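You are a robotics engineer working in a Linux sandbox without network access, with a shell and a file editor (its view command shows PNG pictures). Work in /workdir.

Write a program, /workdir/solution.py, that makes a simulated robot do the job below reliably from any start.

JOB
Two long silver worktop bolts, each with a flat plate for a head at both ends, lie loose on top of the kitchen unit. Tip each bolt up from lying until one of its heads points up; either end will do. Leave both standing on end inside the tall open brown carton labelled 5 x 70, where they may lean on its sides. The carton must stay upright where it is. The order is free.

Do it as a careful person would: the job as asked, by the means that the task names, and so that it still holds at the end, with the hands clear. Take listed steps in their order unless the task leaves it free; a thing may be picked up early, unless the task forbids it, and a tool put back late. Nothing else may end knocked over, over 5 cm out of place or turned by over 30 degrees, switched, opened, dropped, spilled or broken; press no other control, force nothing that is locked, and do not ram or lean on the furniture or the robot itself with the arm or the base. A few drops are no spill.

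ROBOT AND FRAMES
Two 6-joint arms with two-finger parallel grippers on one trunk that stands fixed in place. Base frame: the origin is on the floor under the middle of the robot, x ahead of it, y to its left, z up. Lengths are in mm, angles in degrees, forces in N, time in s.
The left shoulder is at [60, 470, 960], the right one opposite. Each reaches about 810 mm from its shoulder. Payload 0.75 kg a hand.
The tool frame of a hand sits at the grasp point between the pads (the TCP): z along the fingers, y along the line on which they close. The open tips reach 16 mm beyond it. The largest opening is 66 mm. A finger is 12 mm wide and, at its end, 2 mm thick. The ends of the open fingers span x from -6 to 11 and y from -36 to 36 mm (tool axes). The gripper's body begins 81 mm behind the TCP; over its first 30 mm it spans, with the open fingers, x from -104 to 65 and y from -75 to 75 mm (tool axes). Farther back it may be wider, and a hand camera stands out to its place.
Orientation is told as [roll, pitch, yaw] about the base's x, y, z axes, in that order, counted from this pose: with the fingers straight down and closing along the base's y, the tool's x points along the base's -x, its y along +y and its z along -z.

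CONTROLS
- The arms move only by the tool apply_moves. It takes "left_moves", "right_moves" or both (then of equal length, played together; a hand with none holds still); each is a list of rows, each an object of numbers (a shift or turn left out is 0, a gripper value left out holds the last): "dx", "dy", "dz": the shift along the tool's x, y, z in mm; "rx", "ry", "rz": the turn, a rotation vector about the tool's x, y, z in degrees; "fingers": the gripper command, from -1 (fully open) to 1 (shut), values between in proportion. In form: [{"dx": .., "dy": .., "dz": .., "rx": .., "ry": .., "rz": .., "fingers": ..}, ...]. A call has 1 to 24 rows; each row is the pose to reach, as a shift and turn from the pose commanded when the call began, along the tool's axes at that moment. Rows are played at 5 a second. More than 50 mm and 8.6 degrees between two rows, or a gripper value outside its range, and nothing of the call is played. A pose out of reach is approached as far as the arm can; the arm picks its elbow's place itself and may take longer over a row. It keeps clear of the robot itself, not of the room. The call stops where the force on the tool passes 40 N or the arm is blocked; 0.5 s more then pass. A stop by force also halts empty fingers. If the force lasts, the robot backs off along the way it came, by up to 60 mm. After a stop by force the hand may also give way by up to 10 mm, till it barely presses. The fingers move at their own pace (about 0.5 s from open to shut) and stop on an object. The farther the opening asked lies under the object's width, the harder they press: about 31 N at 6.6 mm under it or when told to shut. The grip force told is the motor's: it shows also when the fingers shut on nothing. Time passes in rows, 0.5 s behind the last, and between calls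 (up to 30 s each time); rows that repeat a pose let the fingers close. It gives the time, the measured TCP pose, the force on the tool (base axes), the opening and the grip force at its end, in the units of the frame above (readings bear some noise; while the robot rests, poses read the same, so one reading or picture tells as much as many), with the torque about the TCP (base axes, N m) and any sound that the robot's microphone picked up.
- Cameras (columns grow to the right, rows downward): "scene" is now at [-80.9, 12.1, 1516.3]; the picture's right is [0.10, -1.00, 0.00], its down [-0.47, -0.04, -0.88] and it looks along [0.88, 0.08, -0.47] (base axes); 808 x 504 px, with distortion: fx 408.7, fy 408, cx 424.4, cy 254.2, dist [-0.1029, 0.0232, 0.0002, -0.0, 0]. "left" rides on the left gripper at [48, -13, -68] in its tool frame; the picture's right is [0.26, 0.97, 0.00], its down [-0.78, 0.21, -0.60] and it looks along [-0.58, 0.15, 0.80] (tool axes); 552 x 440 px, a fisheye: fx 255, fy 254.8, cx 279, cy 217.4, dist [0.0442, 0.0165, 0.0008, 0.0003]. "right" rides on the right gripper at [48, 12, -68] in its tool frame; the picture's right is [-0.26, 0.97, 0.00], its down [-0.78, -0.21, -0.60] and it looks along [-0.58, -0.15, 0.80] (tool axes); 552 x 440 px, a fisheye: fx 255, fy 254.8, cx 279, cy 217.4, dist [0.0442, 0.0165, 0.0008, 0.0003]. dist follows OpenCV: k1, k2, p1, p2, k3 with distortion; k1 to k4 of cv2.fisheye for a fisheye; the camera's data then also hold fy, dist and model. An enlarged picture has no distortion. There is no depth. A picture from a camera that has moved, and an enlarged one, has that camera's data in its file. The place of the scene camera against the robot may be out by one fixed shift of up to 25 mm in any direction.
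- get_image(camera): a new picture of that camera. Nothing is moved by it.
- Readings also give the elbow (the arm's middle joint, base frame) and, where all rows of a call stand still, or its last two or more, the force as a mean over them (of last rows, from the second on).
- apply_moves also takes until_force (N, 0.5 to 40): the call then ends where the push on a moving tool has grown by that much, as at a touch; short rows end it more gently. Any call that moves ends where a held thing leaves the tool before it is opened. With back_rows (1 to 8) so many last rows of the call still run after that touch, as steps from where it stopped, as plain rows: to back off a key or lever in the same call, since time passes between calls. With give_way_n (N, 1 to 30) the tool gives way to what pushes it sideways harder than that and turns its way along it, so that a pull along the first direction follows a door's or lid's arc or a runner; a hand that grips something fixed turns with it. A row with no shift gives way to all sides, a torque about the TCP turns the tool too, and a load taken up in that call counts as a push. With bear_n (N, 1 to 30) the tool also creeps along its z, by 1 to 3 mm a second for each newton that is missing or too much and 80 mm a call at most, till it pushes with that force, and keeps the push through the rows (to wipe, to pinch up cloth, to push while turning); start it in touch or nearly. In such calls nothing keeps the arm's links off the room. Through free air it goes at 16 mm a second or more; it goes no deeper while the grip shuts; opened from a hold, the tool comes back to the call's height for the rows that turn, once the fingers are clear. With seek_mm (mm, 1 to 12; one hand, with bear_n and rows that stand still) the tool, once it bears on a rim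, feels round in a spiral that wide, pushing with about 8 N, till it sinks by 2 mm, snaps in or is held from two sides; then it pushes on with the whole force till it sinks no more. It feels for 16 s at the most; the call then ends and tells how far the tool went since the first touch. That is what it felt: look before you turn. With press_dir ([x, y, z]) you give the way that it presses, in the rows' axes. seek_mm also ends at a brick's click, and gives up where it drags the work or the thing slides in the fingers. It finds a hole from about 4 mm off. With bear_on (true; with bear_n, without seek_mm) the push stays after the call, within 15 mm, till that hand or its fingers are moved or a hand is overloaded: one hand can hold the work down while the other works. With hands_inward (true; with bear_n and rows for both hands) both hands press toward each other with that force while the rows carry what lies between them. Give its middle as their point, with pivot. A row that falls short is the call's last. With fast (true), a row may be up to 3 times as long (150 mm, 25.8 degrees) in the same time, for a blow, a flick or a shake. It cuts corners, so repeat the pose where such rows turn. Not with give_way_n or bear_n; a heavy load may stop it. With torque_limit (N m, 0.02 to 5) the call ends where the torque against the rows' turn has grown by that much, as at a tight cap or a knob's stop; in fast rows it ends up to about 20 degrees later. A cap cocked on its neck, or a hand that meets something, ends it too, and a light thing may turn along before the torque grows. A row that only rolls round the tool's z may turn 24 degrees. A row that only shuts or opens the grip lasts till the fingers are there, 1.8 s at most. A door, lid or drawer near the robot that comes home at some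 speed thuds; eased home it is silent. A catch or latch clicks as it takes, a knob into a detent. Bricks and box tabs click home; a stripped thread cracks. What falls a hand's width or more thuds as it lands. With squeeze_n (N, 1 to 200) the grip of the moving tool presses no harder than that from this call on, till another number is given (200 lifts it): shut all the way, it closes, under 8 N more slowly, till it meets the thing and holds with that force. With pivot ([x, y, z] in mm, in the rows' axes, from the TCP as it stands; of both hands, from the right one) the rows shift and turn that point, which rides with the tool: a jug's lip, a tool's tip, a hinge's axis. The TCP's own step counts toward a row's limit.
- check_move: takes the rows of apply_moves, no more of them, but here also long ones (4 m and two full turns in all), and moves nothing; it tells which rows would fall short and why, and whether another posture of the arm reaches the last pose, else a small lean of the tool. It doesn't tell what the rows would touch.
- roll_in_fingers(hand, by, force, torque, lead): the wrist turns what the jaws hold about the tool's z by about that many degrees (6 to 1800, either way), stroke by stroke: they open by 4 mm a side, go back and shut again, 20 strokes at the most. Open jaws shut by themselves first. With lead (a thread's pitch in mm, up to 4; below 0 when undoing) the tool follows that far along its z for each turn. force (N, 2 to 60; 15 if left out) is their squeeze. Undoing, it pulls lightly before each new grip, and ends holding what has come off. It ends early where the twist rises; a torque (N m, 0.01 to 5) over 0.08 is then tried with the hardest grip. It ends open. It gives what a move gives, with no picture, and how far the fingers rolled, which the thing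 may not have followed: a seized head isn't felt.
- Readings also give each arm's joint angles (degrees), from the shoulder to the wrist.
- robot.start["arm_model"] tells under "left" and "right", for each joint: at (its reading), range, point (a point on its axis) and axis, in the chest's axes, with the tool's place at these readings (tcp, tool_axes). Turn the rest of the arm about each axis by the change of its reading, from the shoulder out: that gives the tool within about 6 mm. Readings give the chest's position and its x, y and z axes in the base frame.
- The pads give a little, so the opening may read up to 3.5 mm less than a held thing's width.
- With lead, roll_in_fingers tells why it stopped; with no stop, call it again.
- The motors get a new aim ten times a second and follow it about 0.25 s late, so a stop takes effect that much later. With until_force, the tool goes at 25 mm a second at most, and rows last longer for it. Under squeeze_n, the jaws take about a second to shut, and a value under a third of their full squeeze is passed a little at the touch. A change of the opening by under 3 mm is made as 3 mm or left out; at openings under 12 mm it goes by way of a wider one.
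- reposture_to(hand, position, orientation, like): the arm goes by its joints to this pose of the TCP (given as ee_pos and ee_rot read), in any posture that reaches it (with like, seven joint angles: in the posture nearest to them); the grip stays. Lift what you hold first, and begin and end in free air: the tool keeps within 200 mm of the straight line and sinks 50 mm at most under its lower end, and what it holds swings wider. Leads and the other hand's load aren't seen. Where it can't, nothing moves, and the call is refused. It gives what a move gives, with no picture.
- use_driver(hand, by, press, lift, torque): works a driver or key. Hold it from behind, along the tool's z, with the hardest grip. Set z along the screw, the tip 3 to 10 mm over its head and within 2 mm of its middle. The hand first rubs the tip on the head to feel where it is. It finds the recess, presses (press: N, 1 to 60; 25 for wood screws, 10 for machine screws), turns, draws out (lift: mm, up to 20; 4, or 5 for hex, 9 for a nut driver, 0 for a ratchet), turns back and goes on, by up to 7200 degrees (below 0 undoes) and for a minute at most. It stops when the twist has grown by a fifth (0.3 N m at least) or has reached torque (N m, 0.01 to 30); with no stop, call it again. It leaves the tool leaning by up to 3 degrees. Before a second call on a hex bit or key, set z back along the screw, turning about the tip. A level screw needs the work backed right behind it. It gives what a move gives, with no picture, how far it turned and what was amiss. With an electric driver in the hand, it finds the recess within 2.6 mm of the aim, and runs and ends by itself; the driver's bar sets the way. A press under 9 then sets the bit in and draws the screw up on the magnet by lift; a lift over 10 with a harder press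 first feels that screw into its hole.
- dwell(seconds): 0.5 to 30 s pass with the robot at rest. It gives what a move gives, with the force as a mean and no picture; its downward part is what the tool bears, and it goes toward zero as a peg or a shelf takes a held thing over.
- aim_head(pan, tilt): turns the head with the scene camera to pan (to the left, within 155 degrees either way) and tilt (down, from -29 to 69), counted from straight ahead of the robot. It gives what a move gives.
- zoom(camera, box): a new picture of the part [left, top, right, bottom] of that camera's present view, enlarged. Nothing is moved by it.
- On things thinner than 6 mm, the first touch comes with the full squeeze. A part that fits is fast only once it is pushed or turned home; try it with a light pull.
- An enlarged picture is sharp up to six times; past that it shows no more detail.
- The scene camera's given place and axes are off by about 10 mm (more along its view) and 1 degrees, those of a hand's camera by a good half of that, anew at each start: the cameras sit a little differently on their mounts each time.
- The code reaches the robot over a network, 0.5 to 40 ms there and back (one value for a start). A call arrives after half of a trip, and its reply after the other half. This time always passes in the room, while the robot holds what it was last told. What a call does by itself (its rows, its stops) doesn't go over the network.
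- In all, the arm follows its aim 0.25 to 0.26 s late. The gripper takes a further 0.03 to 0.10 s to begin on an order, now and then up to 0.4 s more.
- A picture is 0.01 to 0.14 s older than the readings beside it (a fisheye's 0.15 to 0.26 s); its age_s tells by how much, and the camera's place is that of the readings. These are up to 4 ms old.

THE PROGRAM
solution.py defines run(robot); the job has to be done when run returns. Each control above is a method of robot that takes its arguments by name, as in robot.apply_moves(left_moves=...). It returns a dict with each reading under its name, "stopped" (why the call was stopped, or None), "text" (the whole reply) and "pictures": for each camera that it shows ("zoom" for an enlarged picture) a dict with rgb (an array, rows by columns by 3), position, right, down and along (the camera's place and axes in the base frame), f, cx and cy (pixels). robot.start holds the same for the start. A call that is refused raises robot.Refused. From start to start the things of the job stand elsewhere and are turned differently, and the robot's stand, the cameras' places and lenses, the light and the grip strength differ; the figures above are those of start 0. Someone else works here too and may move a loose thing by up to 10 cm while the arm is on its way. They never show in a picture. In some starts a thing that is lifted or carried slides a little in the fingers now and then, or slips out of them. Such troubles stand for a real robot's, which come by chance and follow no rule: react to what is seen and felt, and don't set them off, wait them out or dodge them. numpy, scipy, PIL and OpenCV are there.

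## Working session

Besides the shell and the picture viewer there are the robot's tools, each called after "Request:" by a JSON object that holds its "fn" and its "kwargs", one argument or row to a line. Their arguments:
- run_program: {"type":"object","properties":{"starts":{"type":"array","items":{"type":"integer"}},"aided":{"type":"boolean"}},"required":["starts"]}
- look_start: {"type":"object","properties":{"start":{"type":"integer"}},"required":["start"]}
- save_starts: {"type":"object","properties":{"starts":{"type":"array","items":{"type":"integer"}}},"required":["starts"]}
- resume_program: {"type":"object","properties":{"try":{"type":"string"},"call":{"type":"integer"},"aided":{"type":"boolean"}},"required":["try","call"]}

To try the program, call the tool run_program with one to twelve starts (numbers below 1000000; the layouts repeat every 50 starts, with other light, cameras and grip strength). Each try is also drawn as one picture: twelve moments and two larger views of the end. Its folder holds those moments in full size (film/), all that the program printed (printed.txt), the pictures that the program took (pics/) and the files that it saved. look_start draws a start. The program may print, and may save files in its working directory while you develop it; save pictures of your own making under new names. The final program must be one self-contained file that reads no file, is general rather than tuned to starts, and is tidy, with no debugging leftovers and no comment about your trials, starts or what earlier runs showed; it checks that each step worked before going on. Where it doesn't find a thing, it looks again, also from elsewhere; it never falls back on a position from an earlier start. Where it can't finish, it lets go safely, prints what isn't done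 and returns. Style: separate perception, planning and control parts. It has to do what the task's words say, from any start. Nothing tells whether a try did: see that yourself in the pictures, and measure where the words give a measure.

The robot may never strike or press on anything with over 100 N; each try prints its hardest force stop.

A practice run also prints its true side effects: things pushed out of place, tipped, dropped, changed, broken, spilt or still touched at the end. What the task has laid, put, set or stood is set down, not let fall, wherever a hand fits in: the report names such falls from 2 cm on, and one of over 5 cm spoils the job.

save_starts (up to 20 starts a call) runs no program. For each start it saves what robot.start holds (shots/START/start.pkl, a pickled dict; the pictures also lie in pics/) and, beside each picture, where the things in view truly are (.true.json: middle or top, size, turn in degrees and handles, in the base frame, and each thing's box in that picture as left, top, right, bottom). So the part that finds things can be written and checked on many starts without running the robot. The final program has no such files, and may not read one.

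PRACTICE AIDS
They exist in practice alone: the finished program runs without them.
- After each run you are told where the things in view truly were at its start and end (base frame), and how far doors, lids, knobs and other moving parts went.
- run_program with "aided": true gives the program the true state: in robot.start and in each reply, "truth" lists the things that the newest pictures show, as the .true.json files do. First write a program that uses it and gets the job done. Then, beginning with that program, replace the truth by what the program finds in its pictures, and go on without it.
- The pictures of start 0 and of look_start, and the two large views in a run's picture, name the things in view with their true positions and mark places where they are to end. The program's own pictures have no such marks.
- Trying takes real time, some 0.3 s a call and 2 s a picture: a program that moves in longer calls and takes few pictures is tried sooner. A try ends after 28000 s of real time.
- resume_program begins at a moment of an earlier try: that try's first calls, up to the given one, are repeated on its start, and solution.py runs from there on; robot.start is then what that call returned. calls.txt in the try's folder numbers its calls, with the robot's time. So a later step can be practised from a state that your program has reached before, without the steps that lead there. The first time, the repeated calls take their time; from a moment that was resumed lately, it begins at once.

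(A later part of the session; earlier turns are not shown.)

```bash
cd /workdir && cat src/e_planning.py
```

```text
# ======================================================================================
# Planning
# ======================================================================================

Pick = namedtuple("Pick", "worth arm bolt end grip")
Placing = namedtuple("Placing", "worth sight side beside above inside down away bolt")
Handover = namedtuple("Handover", "worth bolt grip")

BEST_LEAN = 25.0        # of a hand that takes a stub, outward along the bolt
TIP_HEIGHT = 3.0        # of the fingertips' corner over the surface that a stub lies on
SLANTS = np.array([0, 0.15, 0.3, 0.45])     # of a bolt as it enters the carton
ROUTE_ROOM = 35.0


def stub_grip(end, lean=BEST_LEAN, swing=0.0, roll=0.0):
    """The hand's pose in the bolt's frame for a pinch on the stub beyond one plate.

    The hand leans outward with its camera toward the rod. Held so, a bolt can be stood on the
    carton's floor with the fingers still above the rim.
    """
    outward = end * X
    axes = rot(lean * np.cross(Z, outward)) @ np.column_stack([-outward, np.cross(Z, outward), -Z])
    length, low, high = FINGER[0][:3]
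    corners = np.array([[low, 0, length], [high, 0, length]]) @ axes.T
    skew = GRIP_OPENING / 2 * abs(np.sin(np.radians(swing)))     # keeps both tips off the plate
    position = ((STUB + skew - corners[1] @ outward) * outward
                + (TIP_HEIGHT - PLATE_HALF[2] - corners[0, 2]) * Z)
    pinch = make_pose(stub_middle(end))
    turn = make_pose(axes=rot(roll * X) @ rot(swing * Z))
    return pinch @ turn @ inv(pinch) @ make_pose(position, axes)


def hangs_loose(held, end):
    """Whether a held bolt has swung far down toward the line of the fingers."""
    return angle_between(-end * held[:3, 0], Z) < 90 - BEST_LEAN - 20


def way_in(bolt, end, grip):
    """The hand's poses on its way to a grip: three to look from, and the grip itself."""
    hand = bolt @ grip
    outward = end * bolt[:3, 0]
    up = unit((hand[:3, 2] @ outward) * outward - hand[:3, 2])
    steps = np.array([[110, -25], [45, 14], [18, 9], [0, 0]])
    return moved(hand, steps @ [up, outward])


def way_off(bolt, end, grip):
    """The pose of a hand that has let go of a stub and drawn back from it."""
    hand = bolt @ grip
    return moved(hand, 30 * end * bolt[:3, 0] - 40 * hand[:3, 2])


def way_up(bolt, end, grip):
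    """The hand's poses as it lifts a bolt and draws it back along its rod."""
    return moved(bolt @ grip, np.array([[25, 4], [70, 25]]) @ [Z, end * bolt[:3, 0]])


def clearance(shape, poses, things):
    """How far a shape, at each of its poses, stays from things (pairs of shape and pose)."""
    least = np.full(poses.shape[:-2], 500.0)
    for other, place in things:
        between = inv(place) @ poses
        least = np.minimum(least, other.distance(carry(between, shape.corners)).min(-1))
        least = np.minimum(least, shape.distance(carry(inv(between), other.wire)).min(-1))
    return least


def lowest(shape, poses):
    return carry(poses, shape.corners)[..., 2].min(-1)


def ease(value, least, ample):
    """0 where a value is ample, -1 where it is just enough, and no good at all below that."""
    share = np.minimum((value - least) / (ample - least), 1)
    return np.where(share < 0, -np.inf, -(1 - share) ** 2)


def reach_ease(arm, paths, least):
    """How easily an arm follows each path (poses along the last axis) without a flip."""
    joints = arm.joints_for(paths)
    smooth = np.abs(np.diff(joints, axis=-2)).max((-1, -2)) < 70
    return ease(np.where(smooth, arm.model.margin(joints).min(-1), -1), least, 18)


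def hanging_hand(held, end, foot, up, back):
    """Poses of a hand, come from the side back, whose bolt stands on foot and points along up."""
    top = end * held[:3, 0]
    behind = unit(top[2] * top - Z)
    back, up = np.broadcast_arrays(unit(back - (back * up).sum(-1, keepdims=True) * up), up)
    axes = np.stack([back, np.cross(up, back), up], -1) @ [behind, np.cross(top, behind), top]
    return make_pose(foot - axes @ (held[:3, 3] - BOLT_HALF * top), axes)


class Planner:
    """Chooses grips, meeting places and ways, given what is known of the things on the unit."""

    def __init__(self, arms):
        self.arms = arms
        self.carton, self.head_eyes = None, None
        self.lying, self.standing = [], []
        self.jams = []          # where a bolt would not go down

    @property
    def table(self):
        return self.carton[2, 3]

    def other(self, arm):
        return next(other for other in self.arms if other is not arm)

    def things(self, but=None):
        bolts = [(BOLT, pose) for pose in self.lying + self.standing if pose is not but]
        return [(CARTON, self.carton)] + bolts

    def next_pick(self, tried):
        """The best way to take up one of the lying bolts, shunning what failed before."""
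        picks, onward = [], {}
        for bolt, arm, end in itertools.product(self.lying, self.arms, (1, -1)):
            flat = np.degrees(np.arctan2(-bolt[2, 1], bolt[2, 2]))
            ways = grid((25, 20, 15), (0, -9, 9), (0, -7, 7))       # lean, swing and roll
            grips = [stub_grip(end, *way) for way in ways + [0, 0, flat]]
            paths = np.array([[*way_in(bolt, end, g), *way_up(bolt, end, g)] for g in grips])
            things = self.things(but=bolt)
            worth = (reach_ease(arm, paths, 4) + ease(clearance(HAND, paths, things).min(-1), 8, 35)
                     + ease(clearance(OPEN_HAND, paths[:, 0], things), 20, 50)
                     - np.abs(ways - [BEST_LEAN, 0, 0]) @ [0.03, 0.04, 0.06])
            for index in np.flatnonzero(np.isfinite(worth)):
                key = (arm.side, end, ways[index, 0])
                if key not in onward:
                    onward[key] = self.onward_worth(arm, inv(stub_grip(end, key[2])), end)
                pick = Pick(0, arm, bolt, end, grips[index])
                again = sum(np.less(gap(bolt @ pick.grip, pose), (15, 4)).all() for pose in tried)
                picks.append(pick._replace(worth=worth[index] + onward[key] - 0.3 * again))
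        return max(picks, key=lambda pick: pick.worth, default=None)

    def onward_worth(self, arm, held, end):
        """What the best way on is worth, once a bolt is held so."""
        return max(self.placing(arm, held, end).worth, self.worth_by_other(arm, end), -9)

    def worth_by_other(self, arm, end):
        """What it is worth to pass the bolt to the other hand and let that place it."""
        return self.placing(self.other(arm), inv(stub_grip(-end)), -end).worth - 1.0

    def room_to_walls(self, bolts):
        """How far those parts of bolts that are down in the carton stay from its walls."""
        corners = carry(inv(self.carton) @ bolts, BOLT.corners)
        walls = (CARTON_HALF - CARD - np.abs(corners[..., :2])).min(-1)
        return np.where(corners[..., 2] < CARTON_HEIGHT + 8, walls, 500).min(-1)

    def room_to_standing(self, bolts):
        return clearance(BOLT, bolts, [(BOLT, pose) for pose in self.standing])

    def placing(self, arm, held, end, least=7.0, side=None):
        """The best way into the carton for a held bolt, from any side or from near this one.

        The bolt goes in where the mouth is freest, leaning toward the hand if the reach needs
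        it, and is set down tipped a little toward a corner, where it then comes to rest.
        """
        best = Placing(-np.inf, *[None] * 8)
        for side in np.arange(0, 360, 10.0) if side is None else side + np.arange(-20, 21, 10.0):
            back = level(side)

            def hand(foot, up):
                return hanging_hand(held, end, carry(self.carton, foot.reshape(-1, 3)).reshape(
                    foot.shape), unit(up @ self.carton[:3, :3].T), back)

            if arm.model.margin(arm.joints_for(hand(CARD * Z, Z))) < -25:
                continue
            spot = self.freest_spot(hand, held)
            for foot, up in self.resting_places(hand, back, held):
                paths = self.ways_down(hand, back, spot, foot, up)
                worth = (reach_ease(arm, paths, least) - 0.04 * (foot[2] - CARD) - 0.6 * SLANTS
                         - 0.3 * (angle_between(back, -X) < 25))
                if worth.max() <= best.worth:
                    continue
                sight = np.median(self.sight(arm, paths[:, :2], held, self.head_eyes), -1).min(1)
                worth += self.room_ease(paths, held) - np.maximum(0.7 - sight, 0)
                if worth.max() > best.worth:
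                    path = paths[worth.argmax()]
                    best = Placing(worth.max(), sight[worth.argmax()], side, path[0], path[1],
                                   path[2:4], path[4:7], path[7], path[6] @ held)
        return best

    def sight(self, arm, hands, held, eyes):
        """For each pose of a hand and each eye: the share of the held bolt that the eye sees."""
        rod = carry(hands @ held, np.outer(np.linspace(-0.93, 0.93, 15), BOLT_HALF * X))
        rod, eyes = np.broadcast_arrays(rod[..., None, :, :], eyes[:, None])
        hidden = np.zeros(rod.shape[:-1], bool)
        for shape, pose in arm.body(hands) + [(CARTON, self.carton)]:
            back = inv(pose)[..., None, :, :]
            hidden |= shape.hides(carry(back, rod), carry(back, eyes), 3)
        return 1 - hidden.mean(-1)

    def freest_spot(self, hand, held):
        """Where in the mouth the lower plate has the most room (the carton's frame)."""
        spots = grid(range(-21, 22, 7), range(-14, 15, 7), [110])
        bolts = hand(spots + np.linspace(-12, 24, 7)[:, None, None] * Z, Z) @ held
        room = np.minimum(self.room_to_walls(bolts), self.room_to_standing(bolts)).min(0)
        return spots[np.argmax(room - 0.02 * np.hypot(*spots.T[:2]))] * [1, 1, 0]

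    def resting_places(self, hand, back, held):
        """For places by the long walls: a foot, as low as the rim lets the hand go, and a rod.

        The first bolt goes to a corner, which leaves the most room for the second.
        """
        half = np.abs((inv(self.carton) @ hand(0 * Z, Z) @ held)[:3, :3]) @ PLATE_HALF
        shares, slants = ((-1, -0.5, 0, 0.5, 1), (0, 0.09)) if self.standing else ((-1, 1), [0])
        for *place, slant in itertools.product(shares, (-1, 1), [0], slants):
            tipped = np.multiply(place, [4, 11, 0])
            foot = place * (np.r_[CARTON_HALF - CARD, 0] - half - 4.5) - tipped
            feet = foot + np.outer(CARD + np.arange(0, 13, 1.5), Z)
            up = Z + tipped / 135 + slant * back @ self.carton[:3, :3]
            free = clearance(HAND, hand(feet, up), self.things()) > 1.5
            if free.any():
                yield feet[free.argmax()], up

    def ways_down(self, hand, back, spot, foot, up):
        """For each slant: the hand beside, above and in the carton, down, and away again."""
        slanted = Z + SLANTS[:, None, None] * (back @ self.carton[:3, :3])
        feet = spot + (CARTON_HEIGHT - 15) * Z + np.array([[42], [8], [-25]]) * slanted
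        entry = hand(feet, slanted)
        shares = np.array([[1], [2], [3]]) / 3
        down = hand(feet[:, 2:] + shares * (foot - feet[:, 2:]), slanted + shares * (up - slanted))
        return np.concatenate([moved(entry[:, :1], 85 * back + 8 * Z), entry, down,
                               moved(down[:, 2:], 45 * back + 30 * Z)], 1)

    def room_ease(self, paths, held):
        """How easily the hand and its bolt pass the carton and a bolt that stands in it."""
        bolts = paths[:, 1:7] @ held
        walls = self.room_to_walls(bolts)
        hand = clearance(HAND, np.delete(paths, 6, 1), self.things()).min(1)
        flap = clearance(HAND, paths, [(FLAP, self.carton)]).min(1)
        worth = (ease(walls[:, :3].min(1), -2, 10) + ease(walls[:, 3:].min(1), -4, 4)
                 + ease(hand, 3, 12) + ease(flap, 3, 15))
        if self.standing and np.isfinite(worth).any():
            steps = np.linspace(bolts[:, :-1], bolts[:, 1:], 7)     # thin plates slip between few
            worth += 1.5 * ease(self.room_to_standing(steps).min((0, 2)), -4, 8)
        return worth - sum(gap(bolts[0, -1], jam)[0] < 10 for jam in self.jams)

    def handover(self, giver, held, end):
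        """Where to hold a bolt, low over the unit, so that the other hand can take its far end."""
        taker, grip = self.other(giver), stub_grip(-end)
        toward_giver = 90 * np.sign(giver.model.shoulder[1])
        places = grid((-90, -45, 0), range(-150, 151, 50), (90, 150, 210, 270))
        places += [self.carton[0, 3], 0, self.table]
        turns = [rot((toward_giver + 90 - 90 * end + yaw) * Z) @ rot(tilt * Y)
                 for yaw in (-30, 0, 30) for tilt in (-15, 0, 15)]
        axes = np.array([rot(-roll * np.sign(turn[1, 0]) * turn[:, 0]) @ turn
                         for turn in turns for roll in (0, 25, 50, 75)])
        bolts = make_pose(places[:, None], axes).reshape(-1, 4, 4)
        taking = bolts[:, None] @ way_in(np.eye(4), -end, grip)
        giving = bolts[:, None] @ np.array([inv(held), way_off(np.eye(4), end, inv(held))])
        worth = (reach_ease(taker, taking, 5) + reach_ease(giver, giving, 5)
                 + (bolts[:, 0, 3] - self.carton[0, 3]) / 150 - (bolts[:, 2, 3] - self.table) / 400)
        order = np.argsort(-worth)[:400]
        hands = np.concatenate([taking[order], giving[order]], 1)
        room = np.minimum(self.room_for(HAND, hands).min(1), self.room_for(BOLT, bolts[order]))
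        worth = worth[order] + ease(room, 30, 60)
        return Handover(worth.max(), bolts[order[worth.argmax()]], grip)

    def laying(self, arm, held, end, places):
        """The hand's way down with a bolt, however it hangs, to where a bolt has lain; or None.

        The bolt's free end touches first, and the hand then sinks in an arc round that end.
        """
        best, things = (-np.inf, None), self.things()
        for place, turn, along in itertools.product(places, (0, 180), (0, -20, 20)):
            bolt = make_pose(np.r_[place[:2, 3], self.table + PLATE_HALF[1]] + along * place[:3, 0],
                             rot((heading(place[:3, 0]) + turn) * Z))
            hand, outward = bolt @ stub_grip(end), end * bolt[:3, 0]
            sag = np.arcsin(np.clip(end * (hand @ held)[2, 0], 0, 1)) * np.linspace(1, 0, 6)
            arc = moved(hand, 1.8 * BOLT_HALF * np.c_[np.sin(sag), np.cos(sag) - 1] @ [Z, outward])
            path = np.vstack([moved(arc[:1], 50 * Z), arc, moved(arc[-1:], 70 * Z + 20 * outward)])
            room = min(clearance(HAND, path, things).min(), clearance(BOLT, bolt, things))
            worth = reach_ease(arm, path, 2) + ease(room, 10, 35) - abs(along) / 100
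            if worth > best[0]:
                best = worth, path
        return best[1]

    def lookout(self, arm, lens, tried):
        """The pose from which a hand's camera best sees into the carton, and what it is worth.

        Standpoints near those that were tried count for less.
        """
        spots = np.array([far * unit(level(side) * slope + Z) for far in (160, 210, 260)
                          for slope in (0.15, 0.4, 0.8) for side in range(0, 360, 30)])
        eyes = carry(self.carton, spots + CARTON_HEIGHT * Z)
        x, y, z = spots.T
        worth = (-np.hypot(x, y + 20) / z - z / 400 - 0.5 * (y > 0.12 * z)
                 - sum(np.linalg.norm(eyes - eye, axis=1) < 45 for eye in tried))
        rim = box_corners([*-CARTON_HALF, 100], [*CARTON_HALF, CARTON_HEIGHT])
        return self.camera_pose(arm, lens, eyes, worth, carry(self.carton, rim))

    def watch_post(self, arm, lens, held, plan):
        """The pose from which a hand's camera best sees the other hand put its bolt in."""
        placer, hands = self.other(arm), np.array([plan.beside, plan.above, *plan.down, plan.away])
        spots = np.array([far * level(side) + rise * Z for far in (240, 320, 400, 480)
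                          for rise in (190, 260, 330) for side in range(0, 360, 15)])
        eyes = self.carton[:3, 3] + spots
        worth = (ease(self.sight(placer, hands[:2], held, eyes).min(0), 0.45, 0.85)
                 - np.linalg.norm(spots, axis=1) / 600)
        plates = carry(hands[:2] @ held, BOLT.corners[:16:4])
        scene = np.vstack([carry(self.carton, MOUTH.corners), *plates])
        bodies = [part for hand in hands[[0, 1, -2, -1]] for part in placer.body(hand)]
        return self.camera_pose(arm, lens, eyes, worth, scene, bodies)

    def camera_pose(self, arm, lens, eyes, worths, target, bodies=()):
        """The best pose of a hand that has its camera at one of these eyes, with target in view.

        The lens is the camera's view in the tool frame. Bodies are given a wide berth.
        """
        toward = heading(self.carton[:3, 3] - arm.model.shoulder)
        angles = grid(toward + np.arange(-30, 31, 30), (110, 130, 150), range(-150, 151, 30))
        axes = Rotation.from_euler("ZYZ", angles, degrees=True).as_matrix()
        poses = make_pose(eyes[:, None] - axes @ lens.eye, axes).reshape(-1, 4, 4)
        joints = arm.joints_for(poses)
        worth = (worths.repeat(len(axes)) + ease(arm.model.margin(joints), 5, 15)
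                 - np.abs(joints - arm.aim).max(1) / 600)
        poses, worth = poses[np.argsort(-worth)[:6000]], -np.sort(-worth)[:6000]
        local = carry(inv(poses), target)
        seen = lens.inside(lens.project(local), 35) & lens.unblocked(local)
        worth += ease(seen.mean(1), 0.7, 1)
        poses, worth = poses[np.argsort(-worth)[:400]], -np.sort(-worth)[:400]
        worth += (ease(self.room_for(OPEN_HAND, poses), 25, 45)
                  + ease(clearance(OPEN_HAND, poses, bodies), 50, 90))
        return worth.max(), poses[worth.argmax()]

    def room_for(self, shape, poses, more=()):
        """How far a shape stays from the known things, some more, and the unit's top."""
        return np.minimum(clearance(shape, poses, self.things() + list(more)),
                          lowest(shape, poses) - self.table + 15)

    def route(self, arm, goal, held=None, more=()):
        """Joint angles to pass through on the way to goal, clear of the things and the unit."""
        more = [*self.other(arm).body(), *more]
        detours = grid((0, -20, 20), (0, -15, -30, -45), (0, -20, 20), [0], (0, -35), [0])
        best = -np.inf, None
        for detour in sorted(detours, key=np.linalg.norm):
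            stations = arm.aim + np.outer([0, 0.2, 0.8, 1], goal - arm.aim)
            stations[1:3] = np.clip(stations[1:3] + detour, arm.model.low + 3, arm.model.high - 3)
            path = np.vstack([np.linspace(a, b, 14) for a, b in zip(stations, stations[1:])])
            forearms, hands = (moved(link, arm.shift) for link in arm.model.links(path))
            rooms = [self.room_for(OPEN_HAND if held is None else HAND, hands, more),
                     clearance(FOREARM, forearms, [(CARTON, self.carton)]) - 10,
                     *([] if held is None else [self.room_for(BOLT, hands @ held, more)])]
            spare = min((room - min(ROUTE_ROOM, room[0] - 2, room[-1] - 2)).min() for room in rooms)
            spare = min(spare, arm.model.margin(path[1:-1]).min() + 3)
            if spare > best[0]:
                best = spare, stations[1:]
            if spare >= 0:
                break
        if best[0] < -15:
            raise Setback(f"the {arm.side} arm has no clear way")
        return best[1]
```

```bash
cd /workdir && cat runs/018_start54/log.txt | cut -c1-170; ls runs/018_start54 runs/018_start54/film
```

```text
#0 c5 t4 carton 0.87 n232 
#1 c7 t7 carton 0.87 n232 
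#2 c11 t13 lying 0.70 n175 
#3 c15 t16 lying 0.74 n181 
pick right -1 -0.13 [0. 0. 0.]
#4 c18 t23 before hand 0.62 n358 [  7.6 -27.8   8.6   1.    0.2  -2.2]
#5 c20 t27 still lying 0.75 n181 
#6 c23 t30 before hand 0.59 n171 [ 1.9 -2.7 -0.2 -0.2  0.  -0.2]
#7 c28 t35 before hand 0.64 n164 [ 0.6  0.1 -1.  -0.3  0.2 -0.2]
#8 c32 t38 before hand 0.65 n142 [ 0.4 -0.3 -0.4  0.1 -0.   0.3]
pinch miss: out, up, aside [-0.2 -2.6  2.1]
opening 5.0
#9 c36 t43 in hand 0.77 n126 [ 0.9 -0.   0.3 -0.8  0.  -0.7]
held [ 0.1 -0.1 -2.9  0.8  0.1 -0. ]
deliver right -0.06 -1.24
#10 c40 t51 in hand 0.80 n126 [ 0.   0.1  0.2 -0.  -0.   0. ]
held [-0.1 -0.1 -2.7  0.9  0.1 -0. ]
#11 c48 t57 register 0.85 n232 
#12 c48 t57 register 0.87 n232 
#13 c48 t57 register 0.86 n232 
#14 c48 t57 stereo 0.77 n369 [-2.2  1.9  2.6  2.   2.6 -0.5]
   vs truth: centre [ 1.3 -0.6  0.4] tilt 87.2 91
placing -0.06 sight 0.87 side 250.0 foot [[14.7  3.1  3. ]] up [  4.  -11.  134.5]
#15 c55 t68 in hand 0.75 n126 [-0.1  0.2  0.4 -0.1 -0.   0.1]
held [-0.1 -0.1 -2.6  0.9  0.1  0.1]
#16 c61 t74 register 0.83 n232 
#17 c61 t74 register 0.86 n232 
#18 c61 t74 register 0.86 n232 
#19 c61 t74 stereo 0.72 n403 [-0.4  1.3  1.3  0.1  0.5 -1. ]
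   vs truth: centre [ 0.7 -0.9  0.8] tilt 89.5 90
   foot miss [-1.   0.2 -2.2]
#20 c68 t84 register 0.82 n232 
#21 c68 t84 register 0.68 n224 
#22 c68 t84 register 0.85 n226 
#23 c68 t84 stereo 0.67 n244 [-1.8  0.1  1.9 -0.2 -0.3 -0.3]
   vs truth: centre [-1.8 -0.1  1.6] tilt 89.1 90
   foot miss [ 0.4 -1.7 -3.4]
#24 c75 t95 register 0.81 n227 
#25 c75 t95 register 0.61 n198 
#26 c75 t95 register 0.86 n212 
#27 c75 t95 stereo 0.50 n86 [-0.1 -0.4 -0.6  0.  -0.  -0. ]
   vs truth: centre [-2.1  0.2  1.6] tilt 84.9 94
   foot miss [ 2.5 -1.5 -0.1]
   foot miss [ 2.5 -1.5 -0.1]
lookout right -0.81
#28 c81 t110 peek 0.72 n194 [-8.7  9.7 -2.2  2.2 -0.2 -0.8]
#29 c82 t110 standing 0.75 n142 
    support 71 foot 4.8
   vs truth: centre [ 1.4 -3.5 -1.5] tilt 66.7 81
#30 c86 t124 carton again 0.86 n232 [-0.6 -0.2  0.1 -0.1 -1.5  0.1]
#31 c88 t126 lying 0.70 n175 
pick left 1 -1.42 [0. 0. 0.]
#32 c91 t139 before hand 0.57 n354 [ 2.4 -3.4 -4.7  1.8 -0.5 -0.3]
#33 c93 t142 still lying 0.70 n175 
#34 c96 t145 before hand 0.64 n206 [-2.1 -1.8 -0.5  0.   0.8 -0.5]
#35 c100 t148 before hand 0.63 n196 [-0.4  0.4  0.2 -0.2  0.1 -0.1]
#36 c104 t152 before hand 0.63 n186 [-0.1 -0.3 -0.3 -0.4 -0.3 -0.2]
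pinch miss: out, up, aside [-0.1 -2.6  0.3]
opening 4.8
#37 c108 t157 in hand 0.69 n144 [ 1.   1.1  0.8 -0.9  0.  -0.5]
held [ 0.1 -0.1 -2.1 -1.7 -0.1 -0.1]
deliver left -1.38 -2.19
#38 c112 t167 in hand 0.68 n145 [-0.2  0.2  0.3  0.5  0.   0.4]
held [-0.  -0.1 -1.8 -1.1 -0.1  0.1]
#39 c118 t173 register 0.78 n207 
#40 c118 t173 register 0.86 n232 
#41 c118 t173 register 0.85 n232 
#42 c118 t173 stereo 0.79 n261 [11.5  7.7 -0.4  1.6  0.2  2.3]
   vs truth: centre [ 0.4 -0.4  1. ] tilt 82.9 97
placing -1.42 sight 0.33 side 150.0 foot [[14.7 -3.1  1.5]] up [ -5.5   3.4 134.8]
#43 c128 t189 in hand 0.66 n145 [-0.2  0.3  0.3 -0.7  0.  -0.1]
held [ 0.   0.  -1.7 -2.3 -0.1  0.1]
#44 c134 t195 register 0.83 n212 
#45 c134 t195 register 0.85 n232 
#46 c134 t195 register 0.84 n199 
#47 c134 t195 stereo 0.70 n217 [1.  0.7 1.3 0.1 0.8 0.1]
   vs truth: centre [ 0.7 -1.   1.2] tilt 82.6 98
   foot miss [-2.1 -1.  -3.1]
#48 c141 t205 register 0.78 n144 
#49 c141 t205 register 0.74 n183 
#50 c141 t205 register 0.85 n141 
#51 c141 t205 stereo 0.57 n22 [ 0.7 -0.9  0.7 -0.1 -0.2 -0. ]
   foot miss [ 0.7  0.3 -6. ]
#52 c148 t216 register 0.68 n79 
#53 c148 t216 register 0.78 n153 
#54 c148 t216 register 0.84 n103 
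#55 c148 t216 stereo 0.00 n0 [0. 0. 0. 0. 0. 0.]
   foot miss [ 6.8  0.1 22.2]
   foot miss [ 6.8  0.1 22.2]
lookout right -0.9
#56 c153 t234 peek 0.78 n194 [ 2.2 11.1  5.7 -0.5 -0.  -2.8]
#57 c154 t234 standing 0.74 n148 
    support 72 foot 1.3
   vs truth: centre [ 0.3  0.1 -0. ] tilt 70.0 80
Setback: the bolt does not get down to the carton's floor.
#58 c156 t239 carton again 0.86 n232 [-3.8  1.8 -0.  -0.1 -1.5 -0.3]
deliver left -1.47 -2.23
#59 c161 t253 in hand 0.63 n141 [-0.4 -0.1  0.4 -1.  -0.  -0.5]
held [-0.2  0.1 -1.6 -2.8 -0.1 -0.2]
#60 c167 t259 register 0.80 n212 
#61 c167 t259 register 0.86 n232 
#62 c167 t259 register 0.83 n232 
#63 c167 t259 stereo 0.77 n301 [ 2.9  0.5 -0.7  0.  -1.9  3.3]
   vs truth: centre [0.9 0.1 0.7] tilt 79.7 100
placing -1.47 sight 0.4 side 140.0 foot [[ 8.  -3.5  1.5]] up [ -8.6   5.1 134.6]
#64 c174 t270 in hand 0.65 n141 [-0.5 -0.1  0.7 -0.5 -0.1 -0.3]
held [-0.1  0.  -1.4 -2.3 -0.  -0.2]
#65 c180 t276 register 0.83 n221 
#66 c180 t276 register 0.85 n232 
#67 c180 t276 register 0.85 n215 
#68 c180 t276 stereo 0.74 n269 [ 1.2 -0.7 -0.7 -0.   0.1 -0.1]
   vs truth: centre [ 1.6  0.3 -0.4] tilt 81.6 98
   foot miss [ 0.8 -0.3 -2.5]
#69 c187 t286 register 0.78 n160 
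#70 c187 t286 register 0.68 n203 
#71 c187 t286 register 0.86 n173 
#72 c187 t286 stereo 0.75 n117 [ 1.5  0.7  1.5 -0.6 -0.2 -0.1]
   vs truth: centre [ 1.7  0.  -0.2] tilt 81.5 98
   foot miss [ 1.7  0.4 -2.4]
#73 c194 t297 register 0.33 n107 
#74 c194 t297 register 0.82 n183 
#75 c194 t297 register 0.85 n145 
#76 c194 t297 stereo 0.37 n128 [ 4.2 -6.2  4.   0.1  0.   0.1]
   foot miss [ 4.4 -1.8 21.3]
   foot miss [ 4.4 -1.8 21.3]
lookout right -0.9
#77 c198 t313 peek 0.82 n174 [-1.7  3.   0.9 -1.  -0.1 -1.9]
#78 c199 t313 standing 0.74 n122 
    support 61 foot -0.9
   vs truth: centre [-0.8 -0.9 -0.6] tilt 66.5 70
Setback: the bolt does not get down to the carton's floor.
#79 c201 t317 carton again 0.82 n209 [-6.   0.9 -0.4 -0.1 -1.5 -0.7]
deliver left -1.42 -2.22
watch post -0.61 [ 357.7 -174.9 1125. ]
#80 c206 t334 carton before hand 0.82 n430 [ 0.8 -5.3 -1.3  0.5  0.6 -2.6]
#81 c208 t334 in hand 0.78 n145 [-4.1  0.2  6.9 -5.5 -5.8 -2.7]
held [ 0.5  0.9 -2.1 -7.8  5.7 -0.4]
#82 c215 t343 register 0.81 n222 
#83 c215 t343 register 0.86 n232 
#84 c215 t343 register 0.82 n232 
#85 c215 t343 register 0.80 n213 
#86 c215 t343 stereo 0.52 n468 [ 5.9 -4.5  6.2 -5.7 -3.5  6.8]
   vs truth: centre [-1.  -0.2  0.3] tilt 67.1 112
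placing -1.2 sight 0.8 side 130.0 foot [[-8.8  3.5  3. ]] up [ -2.  -11.  134.5]
#87 c220 t352 in hand 0.65 n140 [-0.1 -0.7 -0.1 -4.7 -0.  -2.6]
held [-0.1  0.9 -2.3 -7.  -0.1 -0.5]
#88 c227 t358 register 0.83 n232 
#89 c227 t358 register 0.86 n232 
#90 c227 t358 register 0.84 n232 
#91 c227 t358 register 0.81 n213 
#92 c227 t358 stereo 0.72 n565 [-2.5 -0.  -2.5  2.   0.5  1.4]
   vs truth: centre [0.1 0.4 0.5] tilt 83.3 97
   foot miss [-4.2  3.3 -3. ]
#93 c233 t365 in hand 0.63 n142 [-0.1 -0.7  0.2 -4.5 -0.  -2.5]
held [ 0.   0.9 -2.  -6.8 -0.1 -0.5]
#94 c240 t371 register 0.84 n232 
#95 c240 t371 register 0.87 n232 
#96 c240 t371 register 0.86 n232 
#97 c240 t371 register 0.80 n213 
#98 c240 t371 stereo 0.71 n530 [ 0.9 -1.   1.6 -0.3  0.3  0.6]
   vs truth: centre [-0.4 -0.5  0.4] tilt 81.3 99
   foot miss [-2.2  0.4  3.2]
#99 c248 t382 register 0.87 n183 
#100 c248 t382 register 0.62 n227 
#101 c248 t382 register 0.86 n195 
#102 c248 t382 register 0.79 n214 
#103 c248 t382 stereo 0.56 n325 [-0.4  0.2  1.4 -0.5  0.2  0.2]
   vs truth: centre [-0.3  1.   0.6] tilt 81.3 99
   foot miss [1.3 1.6 1.4]
#104 c256 t393 register 0.33 n132 
#105 c256 t393 register 0.84 n199 
#106 c256 t393 register 0.85 n145 
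#107 c256 t393 register 0.79 n216 
#108 c256 t393 stereo 0.39 n169 [ 2.6 -3.1  0.7  0.2  0.   0.1]
   foot miss [ 4.5 -2.1 19.9]
   foot miss [ 4.5 -2.1 19.9]
lookout right -0.87
#109 c260 t409 peek 0.85 n197 [ 6.4 10.   0.2 -0.3  0.6 -3.3]
#110 c261 t409 standing 0.72 n157 
    support 73 foot 5.8
   vs truth: centre [-0.2 -1.7  0.2] tilt 68.3 70
Setback: the bolt does not get down to the carton's floor.
#111 c263 t413 carton again 0.85 n217 [-1.  -0.5  0.2 -0.1 -1.5  0.9]
deliver left -1.49 -2.05
watch post -0.63 [ 356.6 -175.4 1125.3]
#112 c269 t433 carton before hand 0.80 n454 [-2.5 -0.1  2.2  0.4  0.6 -2.7]
#113 c271 t433 in hand 0.51 n190 [-75.6  -0.7  38.9  -1.  -81.5  -2.9]
held [  0.3  -1.2 -25.6  -3.4  81.4  -3.5]
Setback: the bolt has slid in the fingers.
#114 c273 t437 carton again 0.83 n232 [-0.   0.  -0.1 -0.1 -1.5  0. ]
deliver left -inf -2.05
Setback: the bolt had to be laid down again.
#115 c284 t467 carton again 0.20 n232 [-5.8 15.3 -4.8 -0.2 -1.4 -1.8]
#116 c288 t471 carton 0.47 n224 
#117 c290 t474 carton 0.47 n159 
#118 c292 t478 carton 0.48 n230 
#119 c294 t481 carton 0.50 n168 
#120 c296 t484 carton 0.48 n168 
#121 c298 t487 carton 0.47 n217 
#122 c302 t494 carton 0.43 n173 
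#123 c304 t496 carton 0.34 n175 
#124 c306 t499 carton 0.42 n172 
#125 c310 t506 carton 0.51 n150 
#126 c312 t508 carton 0.39 n142 
#127 c314 t512 carton 0.41 n149 
#128 c316 t515 carton 0.41 n149 
Setback: the carton is not to be seen.
#129 c318 t518 carton again 0.20 n232 [-5.5 15.4 -5.1  0.1 -1.6 -1.8]
#130 c322 t522 carton 0.49 n166 
#131 c324 t525 carton 0.45 n224 
#132 c326 t529 carton 0.50 n168 
#133 c328 t532 carton 0.46 n220 
#134 c330 t535 carton 0.47 n232 
#135 c332 t538 carton 0.50 n168 
#136 c336 t545 carton 0.41 n171 
#137 c338 t548 carton 0.38 n175 
#138 c340 t551 carton 0.36 n175 
#139 c344 t557 carton 0.39 n140 
#140 c346 t560 carton 0.39 n232 
#141 c348 t563 carton 0.49 n152 
#142 c350 t566 carton 0.51 n144 
Setback: the carton is not to be seen.
#143 c352 t569 carton again 0.20 n232 [-6.5 15.4 -3.5  0.  -1.9 -1.8]
#144 c356 t573 carton 0.47 n229 
#145 c358 t576 carton 0.45 n222 
#146 c360 t579 carton 0.50 n168 
#147 c362 t582 carton 0.48 n168 
#148 c364 t585 carton 0.47 n228 
#149 c366 t588 carton 0.45 n224 
#150 c370 t594 carton 0.37 n174 
#151 c372 t597 carton 0.36 n176 
#152 c374 t600 carton 0.32 n141 
#153 c378 t606 carton 0.54 n146 
#154 c380 t608 carton 0.37 n144 
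#155 c382 t612 carton 0.40 n232 
#156 c384 t614 carton 0.37 n112 
Setback: the carton is not to be seen.
#157 c386 t617 carton again 0.21 n232 [-5.2 15.5 -5.2  0.3 -1.9 -2.1]
#158 c390 t621 carton 0.47 n227 
#159 c392 t624 carton 0.49 n168 
#160 c394 t627 carton 0.49 n168 
#161 c396 t630 carton 0.46 n220 
#162 c398 t633 carton 0.46 n227 
#163 c400 t636 carton 0.49 n168 
#164 c404 t643 carton 0.39 n171 
#165 c406 t646 carton 0.42 n168 
#166 c408 t648 carton 0.36 n174 
#167 c412 t655 carton 0.40 n232 
#168 c414 t658 carton 0.53 n145 
#169 c416 t661 carton 0.38 n148 
#170 c418 t664 carton 0.39 n112 
Setback: the carton is not to be seen.
#171 c420 t667 carton again 0.20 n232 [-5.  15.3 -5.2 -0.1 -1.8 -1.9]
#172 c424 t672 carton 0.50 n168 
#173 c426 t674 carton 0.46 n222 
#174 c428 t677 carton 0.48 n160 
#175 c430 t680 carton 0.45 n214 
#176 c432 t683 carton 0.47 n222 
#177 c434 t686 carton 0.49 n168 
#178 c438 t693 carton 0.35 n232 
#179 c440 t696 carton 0.36 n175 
#180 c442 t699 carton 0.33 n175 
#181 c446 t705 carton 0.41 n113 
#182 c448 t708 carton 0.54 n146 
#183 c450 t711 carton 0.37 n148 
#184 c452 t714 carton 0.34 n102 
Setback: the carton is not to be seen.
Not done: 1 of 2 bolts stand in the carton.
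runs/018_start54:
calls.txt
data.pkl
film
film.png
log.txt
pics
printed.txt
solution.py

runs/018_start54/film:
00_0s.png
01_30s.png
02_62s.png
03_108s.png
04_179s.png
05_252s.png
06_348s.png
07_469s.png
08_554s.png
09_619s.png
10_669s.png
11_714s.png
```

```bash
cd /workdir && cat dev/tools.py dev/show.py dev/t21.py dev/brief.sh dev/ed.py
```

```text
import pickle,glob,time,json,sys
import numpy as np
np.set_printoptions(precision=2,suppress=True,linewidth=170)
LOG=[]
def note(*a): pass
for f in sorted(glob.glob('/workdir/src/*.py')): exec(compile(open(f).read(),f,'exec'))
def draw(view,items,up=1):
    im=view.rgb[:,:,::-1].copy()
    if up!=1: im=cv2.resize(im,None,fx=up,fy=up,interpolation=cv2.INTER_CUBIC)
    for shape,pose in items:
        pts,px,n=view.outline(shape,pose); use=view.inside(px)&view.unblocked(pts)
        if not use.any(): continue
        e,m=view.nearest_edges(px[use],n[use],1.0)
        for p,nn,mm in zip((px[use]+.5)*up-.5,n[use],m):
            t=nn[::-1]*[-1,1]*1.5*up
            cv2.line(im,tuple(np.round((p-t)*16).astype(int)),tuple(np.round((p+t)*16).astype(int)),(0,255,0) if mm>0.4 else (0,0,255),1,cv2.LINE_AA,4)
    return im
def crop(view,im,shape,pose,size,pad=12):
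    px=view.project(carry(pose,shape.corners)); lo=np.clip(px.min(0)-pad,0,view.size-20).astype(int); hi=np.clip(px.max(0)+pad,lo+20,view.size).astype(int)
    k=im.shape[1]/view.size[0]; c=im[int(lo[1]*k):int(hi[1]*k),int(lo[0]*k):int(hi[0]*k)]
    return fitin(c,size)
def fitin(c,size):
    s=min(size[0]/c.shape[1],size[1]/c.shape[0]); c=cv2.resize(c,(max(1,int(c.shape[1]*s)),max(1,int(c.shape[0]*s))),interpolation=cv2.INTER_AREA if s<1 else cv2.INTER_CUBIC)
    return np.pad(c,((0,size[1]-c.shape[0]),(0,size[0]-c.shape[1]),(0,0)))
def montage(ims,cols,out='/workdir/dbg/m.png'):
    ims=list(ims)
    while len(ims)%cols: ims.append(np.zeros_like(ims[0]))
    cv2.imwrite(out,np.vstack([np.hstack(ims[k:k+cols]) for k in range(0,len(ims),cols)]))
def label(im,t): cv2.putText(im,t,(3,14),0,0.45,(0,255,255),1,cv2.LINE_AA); return im
def true_carton(t):
    R=rot(t['yaw']*Z); return make_pose(np.array([*t['centre'][:2],945.])-4*R[:,1],R)
def true_bolt(t): return make_pose(t['centre'],rot(t['yaw']*Z))
def load_pic(f):
    d=json.load(open(f[:-3]+'json')); d['rgb']=cv2.imread(f)[:,:,::-1].copy(); return d

R0=np.diag([-1.,1,-1])
def read_pose(r,side): return make_pose(r[side+'_ee_pos'],Rotation.from_euler('xyz',r[side+'_ee_rot'],degrees=True).as_matrix()@R0)
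def unpack(p):
    v=View(dict(rgb=cv2.imdecode(p['jpg'],1),position=p['pose'][:3,3],right=p['pose'][:3,0],down=p['pose'][:3,1],along=p['pose'][:3,2],f=p['focal'][0],fy=p['focal'][1],cx=p['centre'][0],cy=p['centre'][1],dist=p['lens'],model='fisheye' if p['fisheye'] else ''))
    v.blockers=[(Shape(s),P,g) for s,P,g in p['blockers']]; return v
def notes(run): return pickle.load(open(f'/workdir/runs/{run}/data.pkl','rb'))['notes']
"""show.py cols size run:note[:view] ...   (view -1 default; suffix r = raw)"""
from tools import *
cols,size=int(sys.argv[1]),int(sys.argv[2]); ims=[]; cache={}
for a in sys.argv[3:]:
    raw=a.endswith('r'); f=a.rstrip('r').split(':'); 
    if f[0]: run=f[0].replace('_','_start')
    n=cache.setdefault(run,None) or notes(run); cache[run]=n; x=n[int(f[1])]; v=unpack(x['views'][int(f[2]) if len(f)>2 else -1])
    g=np.log(0.45)/np.log(np.clip(np.percentile(v.rgb,70),20,115)/255); v.rgb=(255*(v.rgb/255.)**g).astype(np.uint8)
    ims.append(label(fitin(draw(v,[] if raw or x['pose'] is None else [(globals()[x['shape']],x['pose'])],1),(size,size if v.size[0]<600 else size)),f"{run} #{f[1]} {x['tag']} {x['score'] or 0:.2f}"))
montage(ims,cols)
from tools import *
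N=notes(sys.argv[1]); last=None
for k,x in enumerate(N):
    th=x['truth']; c=[t for t in th if 'box' in t['name']]; bs=[t for t in th if 'bolt' in t['name']]
    if not c: continue
    C=true_carton(c[0]); s=f"{c[0]['centre']} {c[0]['yaw']} t{c[0].get('tilt')} "+' '.join(f"{carry(inv(C),np.array([t['centre']],float))[0].round().tolist()} y{t['yaw']} t{t['tilt']}" for t in bs if t['centre'][2]>990 and np.linalg.norm(t['centre'][:2]-C[:2,3])<130)
    if s!=last and k>=int(sys.argv[2]): print(k,x['tag'],s)
    last=s
#!/bin/sh
# brief.sh run s1 s2 ...
r=$1; shift
for s in "$@"; do echo "== $s"; grep  'pick\|pinch\|Setback\|deliver\|placing\|support\|foot miss\|slipped' /workdir/runs/${r}_start$s/log.txt | cut -c1-100 | tr '\n' ';' | sed 's/pinch miss: out, up, aside/pm/g; s/foot miss/fm/g; s/  */ /g; s/pick/\npick/g; s/\[ /[/g; s/ \]/]/g'; echo; done
def sub(f,a,b):
    f='/workdir/src/'+f; s=open(f).read(); assert s.count(a)==1,(f,s.count(a),a); open(f,'w').write(s.replace(a,b))
def between(f,a,b,new):
    """replace from the start of a up to (not including) b"""
    f='/workdir/src/'+f; s=open(f).read(); assert s.count(a)==1,(f,s.count(a),a); i=s.index(a); j=len(s) if b is None else s.index(b,i+len(a)); open(f,'w').write(s[:i]+new+s[j:])
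```

```bash
cd /workdir/dev && python t21.py /workdir/runs/018_start54 0 2>/dev/null || python t21.py 018_start54 0 | cut -c1-200; python show.py 3 520 018_54:29 :57 :78 :110 :105r :106r :107r :53r :54r
```

```text
0 carton [434.0, -32.0, 1047.0] -69.0 t0 
10 in hand [434.0, -32.0, 1047.0] -69.0 t0 [61.0, -60.0, 250.0] y142.0 t91
11 register [434.0, -32.0, 1047.0] -69.0 t0 [61.0, -60.0, 250.0] y143.0 t91
15 in hand [434.0, -32.0, 1047.0] -69.0 t0 [-2.0, -1.0, 239.0] y-98.0 t90
16 register [434.0, -32.0, 1047.0] -69.0 t0 [-2.0, -1.0, 239.0] y-101.0 t90
20 register [434.0, -32.0, 1047.0] -69.0 t0 [1.0, 1.0, 170.0] y-50.0 t90
24 register [434.0, -32.0, 1047.0] -69.0 t0 [20.0, 1.0, 76.0] y41.0 t94
28 peek [433.0, -32.0, 1047.0] -69.0 t0 [-4.0, -2.0, 73.0] y-44.0 t81
38 in hand [433.0, -32.0, 1047.0] -69.0 t0 [-4.0, -2.0, 73.0] y-44.0 t81 [-78.0, -39.0, 245.0] y156.0 t97
39 register [433.0, -32.0, 1047.0] -69.0 t0 [-4.0, -2.0, 73.0] y-44.0 t81 [-78.0, -39.0, 244.0] y156.0 t97
43 in hand [433.0, -32.0, 1047.0] -69.0 t0 [-4.0, -2.0, 73.0] y-44.0 t81 [1.0, -13.0, 237.0] y150.0 t98
44 register [433.0, -32.0, 1047.0] -69.0 t0 [-4.0, -2.0, 73.0] y-44.0 t81 [0.0, -12.0, 237.0] y150.0 t98
48 register [433.0, -32.0, 1047.0] -69.0 t0 [-4.0, -2.0, 73.0] y-44.0 t81 [9.0, -3.0, 169.0] y155.0 t99
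52 register [430.0, -30.0, 1047.0] -70.0 t0 [6.0, 1.0, 75.0] y-39.0 t85 [16.0, 8.0, 100.0] y130.0 t96
56 peek [430.0, -30.0, 1047.0] -70.0 t0 [-5.0, -3.0, 73.0] y-44.0 t80
59 in hand [430.0, -30.0, 1047.0] -70.0 t0 [-5.0, -3.0, 73.0] y-44.0 t80 [-76.0, -50.0, 250.0] y148.0 t100
60 register [430.0, -30.0, 1047.0] -70.0 t0 [-5.0, -3.0, 73.0] y-44.0 t80 [-77.0, -49.0, 249.0] y149.0 t100
64 in hand [430.0, -30.0, 1047.0] -70.0 t0 [-5.0, -3.0, 73.0] y-44.0 t80 [-1.0, -10.0, 238.0] y142.0 t98
65 register [430.0, -30.0, 1047.0] -70.0 t0 [-5.0, -3.0, 73.0] y-44.0 t80 [-1.0, -10.0, 239.0] y141.0 t98
69 register [430.0, -30.0, 1047.0] -70.0 t0 [-5.0, -3.0, 73.0] y-44.0 t80 [7.0, -3.0, 172.0] y141.0 t98
73 register [422.0, -24.0, 1047.0] -70.0 t0 [9.0, -3.0, 76.0] y-14.0 t90 [15.0, 7.0, 99.0] y112.0 t97
77 peek [423.0, -29.0, 1047.0] -71.0 t0 [-8.0, -2.0, 72.0] y-43.0 t70
80 carton before hand [423.0, -29.0, 1047.0] -71.0 t0 [-8.0, -2.0, 72.0] y-43.0 t70 [-93.0, -56.0, 250.0] y144.0 t112
82 register [423.0, -29.0, 1047.0] -71.0 t0 [-8.0, -2.0, 72.0] y-43.0 t70 [-93.0, -56.0, 251.0] y144.0 t112
87 in hand [423.0, -29.0, 1047.0] -71.0 t0 [-8.0, -2.0, 72.0] y-43.0 t70 [-11.0, -9.0, 238.0] y138.0 t97
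93 in hand [423.0, -29.0, 1047.0] -71.0 t0 [-8.0, -2.0, 72.0] y-43.0 t70 [-10.0, -7.0, 242.0] y127.0 t98
94 register [423.0, -29.0, 1047.0] -71.0 t0 [-8.0, -2.0, 72.0] y-43.0 t70 [-11.0, -7.0, 244.0] y127.0 t99
99 register [423.0, -29.0, 1047.0] -71.0 t0 [-8.0, -2.0, 72.0] y-43.0 t70 [-0.0, -0.0, 175.0] y130.0 t99
104 register [422.0, -25.0, 1047.0] -70.0 t0 [-6.0, 1.0, 73.0] y-49.0 t72 [5.0, 2.0, 99.0] y149.0 t103
109 peek [423.0, -30.0, 1047.0] -70.0 t0 [-10.0, -2.0, 72.0] y-43.0 t70
112 carton before hand [423.0, -30.0, 1047.0] -70.0 t0 [-10.0, -2.0, 72.0] y-43.0 t70 [-88.0, -43.0, 260.0] y143.0 t118
114 carton again [423.0, -30.0, 1047.0] -70.0 t0 [-10.0, -2.0, 72.0] y-43.0 t70 [-89.0, -42.0, 260.0] y143.0 t118
115 carton again [398.0, 45.0, 986.0] 0.0 t90 
```

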